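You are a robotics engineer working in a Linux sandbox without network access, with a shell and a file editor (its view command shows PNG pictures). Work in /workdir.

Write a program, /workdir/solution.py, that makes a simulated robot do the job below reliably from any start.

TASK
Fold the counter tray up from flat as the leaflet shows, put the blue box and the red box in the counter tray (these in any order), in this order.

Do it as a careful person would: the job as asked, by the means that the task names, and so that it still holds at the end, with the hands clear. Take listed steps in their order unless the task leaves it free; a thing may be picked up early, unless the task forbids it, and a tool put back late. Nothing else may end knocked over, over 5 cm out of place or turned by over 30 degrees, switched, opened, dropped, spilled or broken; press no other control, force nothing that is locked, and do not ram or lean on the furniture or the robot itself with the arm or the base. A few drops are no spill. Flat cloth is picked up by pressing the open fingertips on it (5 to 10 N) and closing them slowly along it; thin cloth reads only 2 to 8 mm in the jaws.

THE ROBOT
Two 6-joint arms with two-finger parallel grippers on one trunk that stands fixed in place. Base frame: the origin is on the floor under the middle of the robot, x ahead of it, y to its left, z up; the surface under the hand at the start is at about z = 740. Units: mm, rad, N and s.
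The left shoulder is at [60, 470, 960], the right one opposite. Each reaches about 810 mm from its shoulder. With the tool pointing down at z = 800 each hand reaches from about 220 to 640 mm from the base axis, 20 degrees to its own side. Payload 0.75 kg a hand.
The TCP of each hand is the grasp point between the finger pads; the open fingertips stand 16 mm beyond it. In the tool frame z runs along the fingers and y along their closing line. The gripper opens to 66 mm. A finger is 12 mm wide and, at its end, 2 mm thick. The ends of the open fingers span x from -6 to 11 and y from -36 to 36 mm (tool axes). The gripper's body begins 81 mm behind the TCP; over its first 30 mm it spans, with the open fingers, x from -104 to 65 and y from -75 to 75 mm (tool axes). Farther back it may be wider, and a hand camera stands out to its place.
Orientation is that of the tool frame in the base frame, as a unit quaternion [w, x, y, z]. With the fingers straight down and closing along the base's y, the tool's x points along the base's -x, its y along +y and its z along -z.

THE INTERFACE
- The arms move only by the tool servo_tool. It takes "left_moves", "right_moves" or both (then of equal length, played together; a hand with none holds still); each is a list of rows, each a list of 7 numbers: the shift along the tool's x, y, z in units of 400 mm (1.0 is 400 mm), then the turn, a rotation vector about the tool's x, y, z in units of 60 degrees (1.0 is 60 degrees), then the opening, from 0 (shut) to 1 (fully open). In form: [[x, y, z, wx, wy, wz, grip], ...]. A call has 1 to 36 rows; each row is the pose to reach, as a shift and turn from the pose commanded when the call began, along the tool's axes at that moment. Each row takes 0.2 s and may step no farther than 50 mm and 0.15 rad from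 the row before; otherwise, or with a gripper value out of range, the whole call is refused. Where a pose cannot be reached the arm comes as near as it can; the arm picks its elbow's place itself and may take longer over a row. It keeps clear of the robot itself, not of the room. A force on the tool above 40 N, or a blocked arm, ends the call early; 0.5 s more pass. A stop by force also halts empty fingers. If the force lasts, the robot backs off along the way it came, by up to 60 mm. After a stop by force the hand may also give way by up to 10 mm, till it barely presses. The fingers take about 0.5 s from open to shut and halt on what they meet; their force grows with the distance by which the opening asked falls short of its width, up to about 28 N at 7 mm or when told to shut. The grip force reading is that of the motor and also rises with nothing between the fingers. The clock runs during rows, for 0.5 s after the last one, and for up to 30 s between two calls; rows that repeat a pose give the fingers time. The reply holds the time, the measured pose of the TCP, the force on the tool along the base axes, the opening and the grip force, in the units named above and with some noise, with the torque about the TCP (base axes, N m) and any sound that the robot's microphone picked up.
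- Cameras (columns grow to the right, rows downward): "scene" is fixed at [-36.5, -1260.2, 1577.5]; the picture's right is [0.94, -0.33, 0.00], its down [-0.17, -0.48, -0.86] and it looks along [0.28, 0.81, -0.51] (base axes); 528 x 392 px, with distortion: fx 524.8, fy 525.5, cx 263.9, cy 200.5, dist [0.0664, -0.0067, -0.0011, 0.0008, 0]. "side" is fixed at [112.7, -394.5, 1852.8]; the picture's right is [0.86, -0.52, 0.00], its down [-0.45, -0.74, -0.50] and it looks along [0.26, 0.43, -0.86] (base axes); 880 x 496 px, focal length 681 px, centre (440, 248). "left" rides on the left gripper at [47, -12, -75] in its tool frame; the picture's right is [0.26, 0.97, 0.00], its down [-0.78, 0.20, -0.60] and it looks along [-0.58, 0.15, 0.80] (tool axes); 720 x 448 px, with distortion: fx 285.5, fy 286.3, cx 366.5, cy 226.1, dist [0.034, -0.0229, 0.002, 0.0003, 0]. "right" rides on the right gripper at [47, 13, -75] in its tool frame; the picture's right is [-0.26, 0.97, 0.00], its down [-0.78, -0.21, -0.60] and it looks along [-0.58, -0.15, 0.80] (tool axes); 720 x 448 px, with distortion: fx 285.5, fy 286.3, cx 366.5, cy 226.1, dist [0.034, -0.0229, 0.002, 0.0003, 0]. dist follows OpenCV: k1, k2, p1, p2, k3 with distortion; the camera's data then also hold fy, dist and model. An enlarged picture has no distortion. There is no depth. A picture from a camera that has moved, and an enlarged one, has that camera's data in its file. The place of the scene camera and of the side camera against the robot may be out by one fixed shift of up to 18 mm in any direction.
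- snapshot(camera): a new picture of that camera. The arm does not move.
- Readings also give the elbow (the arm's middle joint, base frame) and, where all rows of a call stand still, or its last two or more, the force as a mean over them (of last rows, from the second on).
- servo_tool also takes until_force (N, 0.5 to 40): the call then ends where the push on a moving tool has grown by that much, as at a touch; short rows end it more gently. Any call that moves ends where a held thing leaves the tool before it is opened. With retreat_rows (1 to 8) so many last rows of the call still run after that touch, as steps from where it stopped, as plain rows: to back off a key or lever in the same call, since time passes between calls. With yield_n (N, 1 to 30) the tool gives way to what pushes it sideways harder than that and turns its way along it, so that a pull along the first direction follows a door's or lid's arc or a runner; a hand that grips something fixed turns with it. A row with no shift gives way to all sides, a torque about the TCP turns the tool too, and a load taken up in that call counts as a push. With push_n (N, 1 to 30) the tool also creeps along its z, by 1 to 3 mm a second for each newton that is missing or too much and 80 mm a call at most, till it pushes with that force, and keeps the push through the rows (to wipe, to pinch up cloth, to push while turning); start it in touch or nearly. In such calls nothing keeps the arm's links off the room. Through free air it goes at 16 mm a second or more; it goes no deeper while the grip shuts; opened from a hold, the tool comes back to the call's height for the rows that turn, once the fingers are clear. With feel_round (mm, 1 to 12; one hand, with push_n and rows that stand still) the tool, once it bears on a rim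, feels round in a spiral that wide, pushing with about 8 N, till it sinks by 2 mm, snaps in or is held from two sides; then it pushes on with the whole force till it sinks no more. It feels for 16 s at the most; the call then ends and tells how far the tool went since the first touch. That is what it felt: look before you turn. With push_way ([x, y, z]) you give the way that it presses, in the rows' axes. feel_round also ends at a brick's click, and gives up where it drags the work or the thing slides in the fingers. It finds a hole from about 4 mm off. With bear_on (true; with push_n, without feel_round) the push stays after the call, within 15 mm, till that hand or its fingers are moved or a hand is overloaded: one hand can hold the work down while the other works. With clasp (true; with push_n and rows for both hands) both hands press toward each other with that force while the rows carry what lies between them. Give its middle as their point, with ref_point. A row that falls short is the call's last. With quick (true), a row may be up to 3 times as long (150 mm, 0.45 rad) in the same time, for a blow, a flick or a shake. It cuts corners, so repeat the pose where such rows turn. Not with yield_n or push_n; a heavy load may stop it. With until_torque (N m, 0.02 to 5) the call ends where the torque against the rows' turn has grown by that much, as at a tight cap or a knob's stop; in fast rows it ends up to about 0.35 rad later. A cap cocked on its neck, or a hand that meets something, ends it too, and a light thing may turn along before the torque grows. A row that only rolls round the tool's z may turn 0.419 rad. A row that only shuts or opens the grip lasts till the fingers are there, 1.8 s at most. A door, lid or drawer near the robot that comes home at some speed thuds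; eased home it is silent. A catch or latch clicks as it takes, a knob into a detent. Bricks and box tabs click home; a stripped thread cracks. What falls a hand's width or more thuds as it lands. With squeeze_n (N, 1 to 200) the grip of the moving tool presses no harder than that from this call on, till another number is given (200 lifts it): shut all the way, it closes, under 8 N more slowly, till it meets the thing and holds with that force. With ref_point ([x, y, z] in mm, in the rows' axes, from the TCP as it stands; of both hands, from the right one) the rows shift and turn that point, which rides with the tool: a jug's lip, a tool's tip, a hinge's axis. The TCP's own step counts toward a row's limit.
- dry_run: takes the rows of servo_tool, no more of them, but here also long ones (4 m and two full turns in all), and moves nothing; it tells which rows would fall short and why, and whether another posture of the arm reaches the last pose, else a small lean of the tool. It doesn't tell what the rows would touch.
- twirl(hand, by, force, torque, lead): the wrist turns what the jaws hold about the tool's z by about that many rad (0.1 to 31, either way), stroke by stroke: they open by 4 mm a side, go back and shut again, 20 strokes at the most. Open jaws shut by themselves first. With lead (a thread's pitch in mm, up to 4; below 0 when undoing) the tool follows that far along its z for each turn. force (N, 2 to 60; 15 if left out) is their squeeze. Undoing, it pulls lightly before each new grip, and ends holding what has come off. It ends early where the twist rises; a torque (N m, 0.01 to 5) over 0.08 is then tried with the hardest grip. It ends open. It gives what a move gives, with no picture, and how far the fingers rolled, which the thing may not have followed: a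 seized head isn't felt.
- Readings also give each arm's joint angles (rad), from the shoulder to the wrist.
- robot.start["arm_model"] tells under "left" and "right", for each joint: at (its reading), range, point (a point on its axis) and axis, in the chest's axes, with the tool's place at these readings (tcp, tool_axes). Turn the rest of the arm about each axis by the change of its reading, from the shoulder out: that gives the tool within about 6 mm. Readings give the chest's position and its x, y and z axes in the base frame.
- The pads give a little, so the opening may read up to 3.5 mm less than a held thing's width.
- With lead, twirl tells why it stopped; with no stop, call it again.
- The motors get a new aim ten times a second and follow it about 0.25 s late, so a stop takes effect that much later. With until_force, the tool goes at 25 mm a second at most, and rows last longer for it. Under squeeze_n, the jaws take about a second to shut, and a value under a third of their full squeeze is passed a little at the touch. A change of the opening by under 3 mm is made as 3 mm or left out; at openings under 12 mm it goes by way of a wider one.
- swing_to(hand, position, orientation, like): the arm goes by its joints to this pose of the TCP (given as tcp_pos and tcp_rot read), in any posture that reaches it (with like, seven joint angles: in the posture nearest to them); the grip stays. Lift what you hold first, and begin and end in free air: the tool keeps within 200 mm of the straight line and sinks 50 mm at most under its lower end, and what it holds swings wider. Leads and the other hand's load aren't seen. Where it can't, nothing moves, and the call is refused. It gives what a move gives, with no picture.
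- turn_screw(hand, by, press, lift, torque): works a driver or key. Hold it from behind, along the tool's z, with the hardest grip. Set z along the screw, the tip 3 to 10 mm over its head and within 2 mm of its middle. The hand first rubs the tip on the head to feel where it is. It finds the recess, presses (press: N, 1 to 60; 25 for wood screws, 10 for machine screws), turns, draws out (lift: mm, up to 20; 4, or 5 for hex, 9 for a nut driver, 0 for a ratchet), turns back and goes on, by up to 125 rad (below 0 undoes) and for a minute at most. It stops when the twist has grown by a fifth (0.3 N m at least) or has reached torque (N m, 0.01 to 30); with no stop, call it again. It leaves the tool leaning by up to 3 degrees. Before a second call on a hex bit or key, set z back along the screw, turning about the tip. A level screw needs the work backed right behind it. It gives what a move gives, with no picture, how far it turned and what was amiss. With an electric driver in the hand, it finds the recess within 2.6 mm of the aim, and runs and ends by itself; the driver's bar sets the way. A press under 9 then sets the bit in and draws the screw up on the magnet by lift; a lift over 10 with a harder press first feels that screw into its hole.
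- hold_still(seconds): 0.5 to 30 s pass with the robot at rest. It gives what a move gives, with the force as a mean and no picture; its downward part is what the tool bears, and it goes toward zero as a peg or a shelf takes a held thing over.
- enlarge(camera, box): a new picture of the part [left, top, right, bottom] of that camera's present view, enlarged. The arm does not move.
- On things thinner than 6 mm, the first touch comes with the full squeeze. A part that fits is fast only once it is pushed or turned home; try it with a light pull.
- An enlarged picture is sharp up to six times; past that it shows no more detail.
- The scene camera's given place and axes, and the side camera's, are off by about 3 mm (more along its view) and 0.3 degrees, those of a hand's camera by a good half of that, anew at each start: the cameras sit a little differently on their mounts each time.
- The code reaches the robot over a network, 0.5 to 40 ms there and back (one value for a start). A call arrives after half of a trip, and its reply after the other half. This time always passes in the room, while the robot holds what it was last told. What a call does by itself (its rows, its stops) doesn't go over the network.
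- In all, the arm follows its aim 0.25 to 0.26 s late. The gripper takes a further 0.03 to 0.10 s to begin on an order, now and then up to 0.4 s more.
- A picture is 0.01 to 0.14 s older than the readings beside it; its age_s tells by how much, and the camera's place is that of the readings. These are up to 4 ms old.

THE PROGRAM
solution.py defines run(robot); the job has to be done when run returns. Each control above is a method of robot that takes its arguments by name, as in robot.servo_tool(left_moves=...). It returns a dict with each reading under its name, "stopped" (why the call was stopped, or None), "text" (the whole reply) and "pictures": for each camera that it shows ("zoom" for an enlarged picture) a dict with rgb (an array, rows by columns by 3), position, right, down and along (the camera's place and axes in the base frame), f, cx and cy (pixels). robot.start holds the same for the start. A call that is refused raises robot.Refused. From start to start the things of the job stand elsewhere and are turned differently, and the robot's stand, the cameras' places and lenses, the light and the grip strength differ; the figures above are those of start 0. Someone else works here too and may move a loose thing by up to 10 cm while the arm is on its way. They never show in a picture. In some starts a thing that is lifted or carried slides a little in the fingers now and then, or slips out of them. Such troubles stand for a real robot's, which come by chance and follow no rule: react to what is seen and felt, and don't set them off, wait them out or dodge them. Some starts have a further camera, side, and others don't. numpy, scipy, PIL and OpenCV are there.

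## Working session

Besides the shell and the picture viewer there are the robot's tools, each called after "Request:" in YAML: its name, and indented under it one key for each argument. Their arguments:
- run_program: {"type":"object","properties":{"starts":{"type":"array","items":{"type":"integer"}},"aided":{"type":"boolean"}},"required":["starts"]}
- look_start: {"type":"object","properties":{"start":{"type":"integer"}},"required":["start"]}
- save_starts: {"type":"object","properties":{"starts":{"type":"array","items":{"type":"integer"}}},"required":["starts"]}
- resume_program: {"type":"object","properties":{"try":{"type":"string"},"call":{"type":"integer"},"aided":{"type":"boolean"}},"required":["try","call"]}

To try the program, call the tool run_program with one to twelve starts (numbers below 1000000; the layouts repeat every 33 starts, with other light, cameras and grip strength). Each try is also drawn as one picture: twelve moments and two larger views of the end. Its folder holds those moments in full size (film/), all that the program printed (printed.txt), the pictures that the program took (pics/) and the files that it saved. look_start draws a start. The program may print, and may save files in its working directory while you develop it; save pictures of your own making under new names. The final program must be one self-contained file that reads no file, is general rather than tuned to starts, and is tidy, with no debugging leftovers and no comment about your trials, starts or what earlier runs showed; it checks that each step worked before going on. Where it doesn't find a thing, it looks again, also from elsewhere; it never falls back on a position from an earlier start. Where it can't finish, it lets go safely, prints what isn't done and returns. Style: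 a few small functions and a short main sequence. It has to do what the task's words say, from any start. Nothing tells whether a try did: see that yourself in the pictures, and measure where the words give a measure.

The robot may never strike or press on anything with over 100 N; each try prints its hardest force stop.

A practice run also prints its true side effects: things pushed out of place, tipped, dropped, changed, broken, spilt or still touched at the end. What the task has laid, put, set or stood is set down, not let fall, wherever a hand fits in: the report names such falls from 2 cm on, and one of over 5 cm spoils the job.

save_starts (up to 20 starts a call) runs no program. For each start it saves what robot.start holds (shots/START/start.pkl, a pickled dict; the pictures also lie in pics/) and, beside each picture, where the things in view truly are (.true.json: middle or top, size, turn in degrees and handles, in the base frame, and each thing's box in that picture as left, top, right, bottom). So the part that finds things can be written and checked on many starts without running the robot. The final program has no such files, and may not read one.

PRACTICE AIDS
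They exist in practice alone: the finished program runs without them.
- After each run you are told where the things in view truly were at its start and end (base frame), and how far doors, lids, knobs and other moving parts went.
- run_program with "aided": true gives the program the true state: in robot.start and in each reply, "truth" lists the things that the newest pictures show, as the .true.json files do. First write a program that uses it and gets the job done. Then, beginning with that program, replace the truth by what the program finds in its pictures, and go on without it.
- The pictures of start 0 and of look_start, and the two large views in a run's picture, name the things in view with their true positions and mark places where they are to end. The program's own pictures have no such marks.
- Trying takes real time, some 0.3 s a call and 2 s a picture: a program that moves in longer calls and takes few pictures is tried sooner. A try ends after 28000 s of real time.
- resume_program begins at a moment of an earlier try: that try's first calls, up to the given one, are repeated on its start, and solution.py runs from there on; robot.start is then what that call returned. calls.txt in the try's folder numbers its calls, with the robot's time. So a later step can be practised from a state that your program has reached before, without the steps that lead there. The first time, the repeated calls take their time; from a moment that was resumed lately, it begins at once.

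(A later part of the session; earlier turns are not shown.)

```bash
cd /workdir && sed -n 790,1160p solution.py
```

```text
    return on_table(max((386, 378, 394), key=room), 10, 0)


def clearance(points, start, goal):
    """How far points lie from the blank on its way to the goal, and from the hands as they fold it there."""
    zones = [(start.toward(goal, part), half) for part in np.linspace(0.1, 1, 10) for half in ((122, 147), (62, 214))]
    zones += [(goal, (150, 150)), (goal.nudged(15 * X, 0 * Z), (60, 360))]
    return np.min([np.linalg.norm(np.maximum(np.abs(frame.inverse().point(points)[..., :2]) - half, 0), axis=-1)
                   for frame, half in zones], 0)


def park(rig, colour, views, goal):
    """Moves a box to a clear spot, if it is in the way."""
    box = place_of(rig.boxes[colour])
    if clearance(box.point(vec(*product((-0.5, 0, 0.5), repeat=3)) * BOX), rig.frame, goal).min() > 15:
        return False
    hand, grasp = pick(rig, colour)
    taken = ~bare(views, GRID) & (np.linalg.norm(GRID - box.p, axis=-1) > 75) & (clearance(GRID, rig.frame, rig.frame) > 10)
    room = 5 * cv2.distanceTransform(cv2.medianBlur(np.uint8(~taken), 3), cv2.DIST_L2, 3)
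    reach = GRID - rig.arms[hand].shoulder
    usable = (clearance(GRID, rig.frame, goal) > 80) & (abs(np.hypot(reach[..., 0], reach[..., 1]) - 410) < 130)
    merit = 1000 * usable + np.minimum(room, 125) - 0.2 * np.linalg.norm(GRID - box.p, axis=-1)
    best = np.unravel_index(merit.argmax(), merit.shape)
    spot = either_way(on_table(*GRID[best][:2], np.degrees(np.arctan2(*reach[best][1::-1]))), grasp)
    for place in (place_of(rig.boxes[colour]), spot):
        carry(rig, hand, grasp, place, 18)
    set_down(rig, colour, hand, grasp, spot, 0)
    return True


def slide(rig, goal):
    """Slides the blank toward a goal under the fingertips: of both hands or, without turning it, of the one that reaches."""
    way = rig.frame.inverse() @ goal
    way = STILL.toward(way, 1 / STILL.steps_to(way, 1000, 0.9))
    dips = {hand: np.interp(np.linalg.norm(rig.frame.p - arm.shoulder), (480, 570), (80, 68)) for hand, arm in rig.arms.items()}
    middle = {hand: fingertip(3 * Z, facing(-65 * side - rig.tray["yaw"], dips[hand]), X, 0) for hand, side in SIDE.items()}
    touch = {hand: middle[hand].plus(100 * side * Y @ rig.frame.R).swung(STILL.toward(way, -0.5).R, 0 * Z)
             for hand, side in SIDE.items()}
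    hands = [hand for hand in SIDE if rig.arms[hand].can_reach(rig.frame @ touch[hand])]
    if not hands:
        raise Failed("the blank is out of reach")
    if len(hands) < 2:
        touch, way = {hand: middle[hand] for hand in hands}, Frame(0.7 * way.p, np.eye(3))
    paths = {}
    for hand, pose in touch.items():
        drag = 4 * unit(way.point(pose.p) - pose.p)
        paths[hand] = [Pose(*STILL.toward(way, part) @ pose, 0, drag * (part > 0) - 9 * Z)
                       for part in np.linspace(0, 1, STILL.steps_to(way, 8, 0.05) + 1)]
    rig.travel({hand: [pose.plus(90 * Z), pose.plus(10 * Z)] for hand, pose in touch.items()})
    rig.move({hand: [touch[hand]] + path for hand, path in paths.items()}, wait=1)
    rig.move({hand: [path[-1].pushing(0 * Z).plus(z * Z) for z in (0, 15, 90)] for hand, path in paths.items()})


def drag(rig, goal):
    """Takes the tray to a goal by its far long wall."""
    hand, angle = "left" if rig.tray["y"] > 0 else "right", rig.tray["wall", 1]
    grip_far_wall(rig, hand)
    rig.move({hand: [on_far_wall(hand, angle).pushing(3 * Z)]}, 8)
    rig.move({hand: [on_far_wall(hand, angle, *row) for row in ((0, 36), (20, 36), (20, 36), (20, 106))]}, 8, frame=goal)


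def align(rig, mm=14, rad=0.15):
    """Brings the tray back to the work place, if it was seen to have strayed."""
    for _ in range(5):
        if rig.frame.steps_to(rig.work_place, mm, rad) == 1:
            return
        (drag if rig.tray["wall", 1] > 60 else slide)(rig, rig.work_place)
        locate(rig)
    raise Failed("the tray doesn't get back to the work place")


def make_room(rig):
    """Clears the boxes out of the way, slides the blank to the work place and calibrates the arms on it."""
    views = find_all(rig)
    rig.work_place = work_place(views)
    for _ in range(8):
        if not any([park(rig, colour, views, rig.work_place) for colour in BOXES]):
            locate(rig)
            if rig.frame.steps_to(rig.work_place, 8, 0.07) == 1:
                return calibrate_closely(rig)
            slide(rig, rig.work_place)
    raise Failed("the blank doesn't get to the work place")


# ---------------------------------------------------------------- folding

def crease_long_wall(rig, side):
    """Bends a flat long wall up a little: one fingertip pins its crease, the other lifts its free edge."""
    hand, out, axis = "left", side * X, -side * Y
    astride = fingertip(125.3 * out + 70 * Y, turn(axis, -2.3) @ facing(-90, 82 + 5 * side), out)
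    rig.travel({hand: [astride.plus(70 * Z)]})
    rig.travel({hand: [astride.plus(8 * Z)]})
    rig.move({hand: [astride, astride.pushing(-13 * Z - 3 * out)]}, wait=2)
    pinch = Pose(np.r_[rig.tips(hand).p[:2], astride.p[2]], astride.R, 44, -17 * Z - 3 * out)

    def lifted(degrees):
        return pinch.swung(turn(axis, degrees), np.r_[pinch.p[:2], 3] - 31 * out)

    for angles, press, step, squeeze in ((np.r_[0, 0:4:0.5, 4:10:1.5], 1, 25, 8), (np.r_[10:39:2, 38, 38], 1, 8, 11),
                                         ((38, 32, 26, 19), 0.75, 5, 11)):
        rig.move({hand: [lifted(angle).pushing(press * pinch.push) for angle in angles]}, step, squeeze_n=squeeze)
        if rig.arms[hand].width < 50:
            break
    free = lifted(min(19, angles[-1])).opened(OPEN)
    rig.move({hand: [free] + [free.pushing(0 * Z).plus(z * Z) for z in (0, 10, 60)]}, squeeze_n=200)
    locate(rig, guesses=[{("wall", side): 12}])


def raise_long_wall(rig, side, overfold):
    """Folds a creased long wall well past upright and holds it there, as it springs back a long way."""
    hand, holder, out, axis = "left", "right", side * X, -side * Y
    R = turn(axis, -10) @ facing(-90, 70 - 8 * side)

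    def at(angle, effort=1):
        along = turn(axis, angle) @ out
        tip = 64 * out + vec(0, 55, 1.5) + 57 * along - 12 * turn(axis, max(angle, 70)) @ out
        return fingertip(tip, R, out).pushing(effort * (0.035 * angle * np.cross(axis, along) - 3 * along))

    start = max(17, rig.tray["wall", side] - 10)
    hold = fingertip(vec(0, -65, 3) - 17 * out, facing(90, 55), out, 20)
    beside = at(start, 0).plus(12 * out)
    rig.travel({hand: [beside.plus(80 * Z)], holder: [hold.plus(90 * Z)]})
    rig.travel({hand: [beside], holder: [hold.plus(8 * Z)]})
    rig.move({holder: [hold, hold.pushing(-16 * Z)]})
    over = [at(start, 0), *map(at, np.linspace(start, overfold - 12, 18)), at(overfold - 6, 1.5), at(overfold, 2.2)]
    rig.move({hand: over, holder: [hold.pushing(-16 * Z - pose.push * X) for pose in over]})
    rig.robot.hold_still(seconds=30)
    rig.move({hand: [at(angle, (angle - 85) / 50) for angle in (125, 110, 95)] + [at(70, 0), at(70, 0).plus(50 * Z)]}, 10)
    rig.move({holder: [hold, hold.plus(90 * Z)]})
    locate(rig, guesses=[{("wall", side): angle, ("ear", side, 1): ear, ("ear", side, -1): ear}
                         for angle, ear in ((85, -8), (92, -35), (30, -1))])


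def fold_long_walls(rig):
    locate(rig)
    align(rig, 10, 0.08)
    for side, _ in product((-1, 1), range(5)):
        if rig.tray["wall", side] < 12:
            crease_long_wall(rig, side)
            align(rig)
    for (side, enough), overfold in product(((-1, 86), (1, 82)), (147, 143, 147, 151)):
        if 8 < rig.tray["wall", side] < enough:
            raise_long_wall(rig, side, overfold)
            align(rig, 18)
    if min(rig.tray["wall", 1], rig.tray["wall", -1]) < 75:
        raise Failed("a long wall doesn't stay up")


def on_far_wall(hand, angle, width=0, height=36):
    lean = turn(Y, 90 - angle)
    return Pose(vec(64, 36 * SIDE[hand], 1.5) + lean @ (height * Z), lean @ facing(-90 * SIDE[hand], 57), width)


def grip_far_wall(rig, hand):
    """Grips the far long wall and presses the tray down by it."""
    angle = rig.tray["wall", 1]
    rig.travel({hand: [on_far_wall(hand, angle, 40, 106)]}, squeeze_n=200)
    rig.travel({hand: [on_far_wall(hand, angle, 40)]})
    rig.move({hand: [on_far_wall(hand, angle)] * 3 + pressing(on_far_wall(hand, angle))})
    if not 0.8 < rig.arms[hand].width < 6:
        raise Failed("the fingers missed the long wall")


def hold_upright(rig, hand):
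    """Upright, the gripped wall backs the end wall, and its ear is low enough for the roll."""
    upright = on_far_wall(hand, 91)
    rig.move({hand: [upright.plus(4 * Z), *pressing(upright)]}, 8)
    rig.tray["wall", 1] = 90
    if rig.arms[hand].force[2] < 6:
        raise Failed("the tray isn't held down")


def fold_ear(rig, hand, side):
    """Swings an ear in, low down, and pinches it flat against its long wall, so that it springs back to square."""
    locate(rig, [hand], [{("ear", side, SIDE[hand]): angle} for angle in (-30, -5, 30)])
    out, end = side * X, SIDE[hand] * Y
    up, inward = (turn(Y, -side * (rig.tray["wall", side] + more)) @ out for more in (0, 90))

    def at(angle, finger, width, effort=1):
        along, ahead = (np.cos(a) * end + np.sin(a) * inward for a in np.radians([angle, angle + 90]))
        touch = 64 * out + 87.5 * end + 1.5 * Z + 12 * up + 41 * along - 1.5 * ahead
        R = turn(Y, 10 * side * (angle < 70)) @ facing(-90 * SIDE[hand], 62)
        width = width if finger > 0 else width - touch @ out
        middle = touch + 5 * R[:, 0] - R[:, 1] * np.sign(R[:, 1] @ out) * finger * width / 2
        return Pose(middle, R, width, effort * 0.02 * max(angle, 0) * ahead * (Y if finger < 0 else 1))

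    start = rig.tray["ear", side, SIDE[hand]]
    beside = at(start, 1, 46, 0).plus((18 - start / 5) * out)
    swing = [at(angle, 1, 25 - min(angle, 0)) for angle in np.linspace(start, 100, 7)]
    swing += [at(100, 1, 16), at(100, 1, 8), at(100, 1, 0), at(84, 1, 0)]
    pinch = [at(angle, -1, behind) for angle, behind in ((84, 76), (105, 74), (125, 70), (145, 68), (162, 68), (175, 67))]
    rig.travel({hand: [beside.plus(75 * Z)]})
    rig.travel({hand: [beside]}, 15)
    rig.move({hand: swing}, 7)
    rig.move({hand: pinch[:1]}, 2)
    rig.move({hand: pinch[1:] + [pinch[-1].opened(4)]}, 5, wait=2)
    caught = 5 < rig.arms[hand].width < 14
    free = at(75, -1, 80, 0)
    rig.move({hand: [pose.pushing(0 * Z) for pose in pinch[::-1]] + [free, free.plus(70 * Z)]}, 8)
    if not caught:
        raise Failed("the fingers missed an ear")
    rig.tray["ear", side, SIDE[hand]] = 90


def under_end(end, angle, reach):
    """The lower fingertip under an end's flap, which stands at this angle, so far from its foot."""
    return fingertip(vec(25, 91 * end, 1.5) + reach * end * turn(X, end * angle) @ Y, turn(X, -52 * end) @ facing(0, 90), -Z)


def end_is_up(rig, end):
    return rig.tray["outer", end] > 7 and rig.tray["outer", end] + rig.tray["top", end] > 35


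def scoop_end(rig, hand):
    """The holder lifts the tray so that a finger gets under the end's flap, past its top crease if that already bends."""
    end, holder, top = SIDE[hand], OTHER[hand], rig.tray["top", SIDE[hand]]
    grip, beside = on_far_wall(holder, rig.tray["wall", 1]), under_end(end, 2, 72 + 62 * np.cos(np.radians(top)))
    way = ((2, 104), (12, 104), (25, 100), (35, 85)) if top < 15 else ((2, 50), (38, 45))
    under, *lift = (under_end(end, angle, reach) for angle, reach in way)
    rig.travel({hand: [beside.plus(80 * Z)]})
    rig.travel({hand: [beside]})
    rig.move({holder: [grip, grip.plus(28 * Z)]}, 8, wait=1)
    rig.move({hand: [under]}, 10)
    hold_upright(rig, holder)
    rig.move({hand: lift}, 10)


def raise_end(rig, hand):
    """Bends an end's flap up at its foot, and breaks its top crease between the fingers."""
    end = SIDE[hand]

    def around(outer, dip, width):
        tip = vec(0, 91 * end, 3) + 50 * end * turn(X, end * outer) @ Y
        return fingertip(tip, turn(X, end * (dip - 90)) @ facing(0, 90), -end * Y, width)

    scoop_end(rig, hand)
    rig.move({hand: [around(*row) for row in ((70, 40, 34), (45, 60, 26), (25, 85, 24), (8, 108, 20), (4, 118, 16))]}, 10, wait=2)
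    rig.move({hand: [around(15, 90, 40), around(15, 90, 50).plus(80 * Z)]}, 15)
    locate(rig, [hand], [{("outer", end): outer, ("top", end): top} for outer, top in ((15, 40), (0, 0))])
    if not end_is_up(rig, end):
        raise Failed("the end's flap doesn't come up")


def astride_end(end, y, z, dip, width, press):
    """The outer fingertip at this place behind an end wall, the other one over or inside the wall."""
    R = turn(X, end * (dip - 90))
    return Pose(vec(0, y * end, z) - end * width / 2 * R @ Y, R @ facing(0, 90), width, -press * Z - end * Y)


RAISE = [(213, 16, 36, 28, 0), (168, 17, 36, 52, 0), (140, 20, 36, 54, 0),
         (123, 31, 36, 50, 0), (108, 41, 36, 50, 0), (95, 44, 36, 50, 0)]
ROLL = [(93.5, 43, 55, 46, 1), (92.5, 37, 62, 36, 3), (92.5, 34, 75, 29, 5), (92.5, 28, 85, 25, 5)]
TUCK = [(92.5, 20, 93, 30, 3), (92.5, 10, 96, 34, 1), (92.5, 10, 96, 20, 0), (92.5, 12, 92, 15, 0)]
ROCK = [(92.5, 14, 84, 14, 0), (92.5, 14, 84, 5, 1), (92.5, 14, 97, 5, 6), (92.5, 14, 97, 14, 3)]
LEAVE = [(102, 14, 90, 30, 0), (102, 90, 90, 30, 0)]


def roll_end(rig, hand):
    """Rolls the inner wall over the ears. Rocking the hand while it pinches the double wall draws the tabs into their slots."""
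    def along(rows, step, wait=0):
        rig.move({hand: [astride_end(SIDE[hand], *row) for row in rows]}, step, wait)

    clicks, start = rig.clicks, astride_end(SIDE[hand], *RAISE[0]).pushing(0 * Z)
    rig.travel({hand: [start.plus(80 * Z), start]}, 25)
    along(RAISE + ROLL, 7)
    if rig.arms[hand].lagging() > 12:
        along((RAISE + ROLL)[:2:-1], 15)
        raise Failed("the inner wall doesn't go down")
    along(TUCK, 6)
    for _ in range(4):
        for row in ROCK:
            along([row], 6, 1)
        if rig.clicks > clicks:
            break
    along(LEAVE, 20)


def press_end(rig, hand):
    """Presses a rolled end wall's tabs home."""
    top = Pose(vec(0, 86 * SIDE[hand], RIM), facing(-90 * SIDE[hand], 91), 40)
    rig.travel({hand: [top.plus(50 * Z), top.plus(10 * Z)]})
    rig.settle(hand)
    rig.move({hand: [top.pushing(-force * Z) for force in (0, 8, 16, 22)]}, wait=3)
    rig.move({hand: [top, top.plus(50 * Z)]})


def locate_end(rig, end):
    """Looks whether an end is flat, creased, sprung open or rolled."""
    shapes = ((0, 0, 0), (15, 40, 0), (50, 45, 60), (90, 90, 90))
    locate(rig, guesses=[{("outer", end): outer, ("top", end): top, ("inner", end): inner} for outer, top, inner in shapes])


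def fold_end(rig, hand):
    end, holder, clicks = SIDE[hand], OTHER[hand], rig.clicks
    if rig.tray["ear", -1, end] > 70:
        locate_end(rig, end)
    else:
        locate(rig)
    align(rig)
    grip_far_wall(rig, holder)
    for side in (1, -1):
        if rig.tray["ear", side, end] < 70:
            fold_ear(rig, hand, side)
    locate(rig, [hand])
    if end_is_up(rig, end):
        hold_upright(rig, holder)
    else:
        raise_end(rig, hand)
    roll_end(rig, hand)
    rig.move({holder: [on_far_wall(holder, 90, 20, height) for height in (36, 36, 106)]})
    locate_end(rig, end)
    if rig.tray["outer", end] > 80:
        press_end(rig, hand)
    if rig.clicks == clicks:
        raise Failed("the tabs didn't click home")
    rig.tray.update({(crease, end): 90 for crease in ("outer", "top", "inner")})


# ---------------------------------------------------------------- the job

def put_back(rig, colour, hand, grasp):
    """Sets a held box down where it was picked up."""
    box, arm = rig.boxes[colour], rig.arms[hand]
    here = arm.tips(arm.q) @ Frame(grasp.p, grasp.R).inverse()
    below = Frame(np.r_[here.p[:2], TABLE], here.R)
    if below.steps_to(place_of(box), 15, 0.3) > 1:
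        for place in (below, place_of(box)):
            carry(rig, hand, grasp, place, OVER_WALLS)
    set_down(rig, colour, hand, grasp, place_of(box), box["z"])


def let_go(rig):
    """Puts a held box back, loosens both grips and lifts the hands clear."""
    for _ in range(3):
        with suppress(Failed):
            if rig.held:
                put_back(rig, *rig.held)
    for hand, _ in product(sorted(SIDE, key=lambda hand: -rig.arms[hand].width), range(3)):
        here = Pose(*rig.tips(hand), min(OPEN, rig.arms[hand].width + 25))
        if here.p[2] < 110 and not rig.held:
            with suppress(Failed):
                rig.move({hand: [here, here, here.plus((130 - here.p[2]) * Z)]}, 15, squeeze_n=200)


def attempt(rig, step, *args):
    for _ in range(TRIES):
        try:
            step(rig, *args)
            return True
        except Failed as trouble:
            print(trouble)
            let_go(rig)
    return False


STEPS = {"lay out the blank": (make_room,), "fold up the long walls": (fold_long_walls,),
         "fold the left end": (fold_end, "left"), "fold the right end": (fold_end, "right"),
         "put in the blue box": (load, "blue"), "put in the red box": (load, "red"), "see both boxes in the tray": (inspect,)}
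TRIES = 4


def run(robot):
    rig, to_do = Rig(robot), list(STEPS)
    while to_do and attempt(rig, *STEPS[to_do[0]]):
        to_do.pop(0)
    print("Not done: " + ", ".join(to_do) if to_do else "The tray is folded and both boxes are in it.")
```

Request:
run_program:
  starts: [111020,114225]

```text
start 111020: the program ran to its end; ended at 611 s after 297 calls; force stops 0; side effects: none; picture: runs/077_start111020/film.png
truly, at the start (base frame, mm): counter tray middle [462.0, 147.0, 741.0], turned 83.0 degrees; blue box middle [542.0, 441.0, 761.0], turned 130.0 degrees; counter tray inside top [458.0, 147.0, 743.0], turned 83.0 degrees; red box middle [352.0, -191.0, 761.0], turned -32.0 degrees; counter tray left back ear middle [356.0, 43.0, 741.0], turned to 0.0 degrees (shut 90.0, open 0.0); counter tray right back ear middle [386.0, 273.0, 741.0], turned to 0.0 degrees (shut 90.0, open 0.0); counter tray back wall middle [370.0, 158.0, 741.0], turned to 0.0 degrees (shut 90.0, open 0.0); counter tray left wall top middle [443.0, -5.0, 741.0], turned to 0.0 degrees (shut 90.0, open 0.0); counter tray left inner wall middle [439.0, -36.0, 741.0], turned to 0.0 degrees (shut 90.0, open 0.0); counter tray left outer wall middle [447.0, 28.0, 741.0], turned to 0.0 degrees (shut 90.0, open 0.0); counter tray right outer wall middle [477.0, 266.0, 741.0], turned to 0.0 degrees (shut 90.0, open 0.0); counter tray right wall top middle [481.0, 298.0, 741.0], turned to 0.0 degrees (shut 90.0, open 0.0); counter tray right inner wall middle [485.0, 329.0, 741.0], turned to 0.0 degrees (shut 90.0, open 0.0); counter tray left front ear middle [538.0, 20.0, 741.0], turned to 0.0 degrees (shut 90.0, open 0.0); counter tray right front ear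 middle [568.0, 250.0, 741.0], turned to 0.0 degrees (shut 90.0, open 0.0); counter tray front wall middle [554.0, 135.0, 741.0], turned to 0.0 degrees (shut 90.0, open 0.0)
truly, at the end (base frame, mm): counter tray middle [382.0, 13.0, 741.0], turned 92.0 degrees; blue box middle [381.0, 48.0, 764.0], turned -178.0 degrees; red box middle [383.0, -24.0, 764.0], turned 2.0 degrees; counter tray right wall top middle [378.0, 100.0, 799.0], turned to 91.4 degrees (shut 90.0, open 0.0); counter tray left wall top middle [385.0, -75.0, 799.0], turned to 89.6 degrees (shut 90.0, open 0.0); counter tray right outer wall middle [378.0, 104.0, 771.0], turned to 89.5 degrees (shut 90.0, open 0.0); counter tray left outer wall middle [385.0, -78.0, 771.0], turned to 89.5 degrees (shut 90.0, open 0.0); counter tray right inner wall middle [378.0, 97.0, 771.0], turned to 87.9 degrees (shut 90.0, open 0.0); counter tray left inner wall middle [385.0, -71.0, 771.0], turned to 89.7 degrees (shut 90.0, open 0.0); counter tray right front ear middle [413.0, 102.0, 769.0], turned to 89.6 degrees (shut 90.0, open 0.0); counter tray left back ear middle [350.0, -76.0, 769.0], turned to 89.6 degrees (shut 90.0, open 0.0); counter tray right back ear middle [343.0, 99.0, 769.0], turned to 89.6 degrees (shut 90.0, open 0.0); counter tray left front ear middle [420.0, -73.0, 769.0], turned to 89.6 degrees (shut 90.0, open 0.0); counter tray back wall middle [318.0, 10.0, 771.0], turned to 90.5 degrees (shut 90.0, open 0.0); counter tray front wall middle [445.0, 15.0, 771.0], turned to 90.6 degrees (shut 90.0, open 0.0); counter tray leaflet middle [737.0, 190.0, 873.0], turned -95.0 degrees
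truly, parts that move: counter tray left back ear turns from 90 (shut) to 0 (open) degrees: 0 at the start, -28.1 to 172 on the way, 89.6 at the end; counter tray right back ear turns from 90 (shut) to 0 (open) degrees: 0 at the start, -28.1 to 172 on the way, 89.6 at the end; counter tray back wall turns from 90 (shut) to 0 (open) degrees: 0 at the start, 0 to 146.9 on the way, 90.5 at the end; counter tray left wall top turns from 90 (shut) to 0 (open) degrees: 0 at the start, 0 to 99.4 on the way, 89.6 at the end; counter tray left inner wall turns from 90 (shut) to 0 (open) degrees: 0 at the start, 0 to 110.4 on the way, 89.7 at the end; counter tray left outer wall turns from 90 (shut) to 0 (open) degrees: 0 at the start, 0 to 90.5 on the way, 89.5 at the end; counter tray right outer wall turns from 90 (shut) to 0 (open) degrees: 0 at the start, 0 to 90.4 on the way, 89.5 at the end; counter tray right wall top turns from 90 (shut) to 0 (open) degrees: 0 at the start, 0 to 99.2 on the way, 91.4 at the end
The tray is folded and both boxes are in it.

start 114225: the program ran to its end; ended at 609 s after 302 calls; force stops 0; side effects: none; picture: runs/077_start114225/film.png
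truly, at the start (base frame, mm): counter tray middle [418.0, 82.0, 741.0], turned -136.0 degrees; blue box middle [425.0, 295.0, 761.0], turned -10.0 degrees; counter tray inside top [420.0, 79.0, 743.0], turned -136.0 degrees; red box middle [369.0, -266.0, 761.0], turned -115.0 degrees; counter tray right back ear middle [397.0, -64.0, 741.0], turned to 0.0 degrees (shut 90.0, open 0.0); counter tray right wall top middle [307.0, -23.0, 741.0], turned to 0.0 degrees (shut 90.0, open 0.0); counter tray right outer wall middle [331.0, 0.0, 741.0], turned to 0.0 degrees (shut 90.0, open 0.0); counter tray right inner wall middle [284.0, -45.0, 741.0], turned to 0.0 degrees (shut 90.0, open 0.0); counter tray front wall middle [353.0, 150.0, 741.0], turned to 0.0 degrees (shut 90.0, open 0.0); counter tray right front ear middle [270.0, 69.0, 741.0], turned to 0.0 degrees (shut 90.0, open 0.0); counter tray back wall middle [482.0, 15.0, 741.0], turned to 0.0 degrees (shut 90.0, open 0.0); counter tray left front ear middle [438.0, 229.0, 741.0], turned to 0.0 degrees (shut 90.0, open 0.0); counter tray left outer wall middle [505.0, 165.0, 741.0], turned to 0.0 degrees (shut 90.0, open 0.0); counter tray left wall top middle [528.0, 187.0, 741.0], turned to 0.0 degrees (shut 90.0, open 0.0); counter tray left back ear middle [565.0, 96.0, 741.0], turned to 0.0 degrees (shut 90.0, open 0.0); counter tray left inner wall middle [551.0, 209.0, 741.0], turned to 0.0 degrees (shut 90.0, open 0.0)
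truly, at the end (base frame, mm): counter tray middle [397.0, 16.0, 741.0], turned -90.0 degrees; blue box middle [396.0, 51.0, 764.0], turned 0.0 degrees; red box middle [399.0, -18.0, 764.0], turned -180.0 degrees; counter tray right wall top middle [398.0, -72.0, 799.0], turned to 91.4 degrees (shut 90.0, open 0.0); counter tray left wall top middle [397.0, 104.0, 799.0], turned to 91.1 degrees (shut 90.0, open 0.0); counter tray left outer wall middle [397.0, 107.0, 771.0], turned to 89.5 degrees (shut 90.0, open 0.0); counter tray right outer wall middle [398.0, -75.0, 771.0], turned to 89.5 degrees (shut 90.0, open 0.0); counter tray right inner wall middle [398.0, -68.0, 771.0], turned to 87.9 degrees (shut 90.0, open 0.0); counter tray left inner wall middle [397.0, 100.0, 771.0], turned to 88.2 degrees (shut 90.0, open 0.0); counter tray right front ear middle [363.0, -72.0, 769.0], turned to 89.6 degrees (shut 90.0, open 0.0); counter tray left back ear middle [432.0, 104.0, 769.0], turned to 89.6 degrees (shut 90.0, open 0.0); counter tray left front ear middle [361.0, 103.0, 769.0], turned to 89.6 degrees (shut 90.0, open 0.0); counter tray right back ear middle [433.0, -71.0, 769.0], turned to 89.6 degrees (shut 90.0, open 0.0); counter tray front wall middle [334.0, 16.0, 771.0], turned to 90.5 degrees (shut 90.0, open 0.0); counter tray back wall middle [461.0, 16.0, 771.0], turned to 90.6 degrees (shut 90.0, open 0.0); counter tray leaflet middle [776.0, 192.0, 873.0], turned -78.0 degrees
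truly, parts that move: counter tray right back ear turns from 90 (shut) to 0 (open) degrees: 0 at the start, -19.7 to 172 on the way, 89.6 at the end; counter tray right wall top turns from 90 (shut) to 0 (open) degrees: 0 at the start, 0 to 99.4 on the way, 91.4 at the end; counter tray right outer wall turns from 90 (shut) to 0 (open) degrees: 0 at the start, -0.1 to 90.5 on the way, 89.5 at the end; counter tray right inner wall turns from 90 (shut) to 0 (open) degrees: 0 at the start, 0 to 106.7 on the way, 87.9 at the end; counter tray front wall turns from 90 (shut) to 0 (open) degrees: 0 at the start, 0 to 148.6 on the way, 90.5 at the end; counter tray right front ear turns from 90 (shut) to 0 (open) degrees: 0 at the start, -36 to 172 on the way, 89.6 at the end; counter tray back wall turns from 90 (shut) to 0 (open) degrees: 0 at the start, 0 to 143.3 on the way, 90.6 at the end; counter tray left front ear turns from 90 (shut) to 0 (open) degrees: 0 at the start, -36 to 172 on the way, 89.6 at the end
The tray is folded and both boxes are in it.
```

```bash
cd /workdir && cmp solution.py final_v2.py && echo "solution.py is the tested file"
```

```text
solution.py is the tested file
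```

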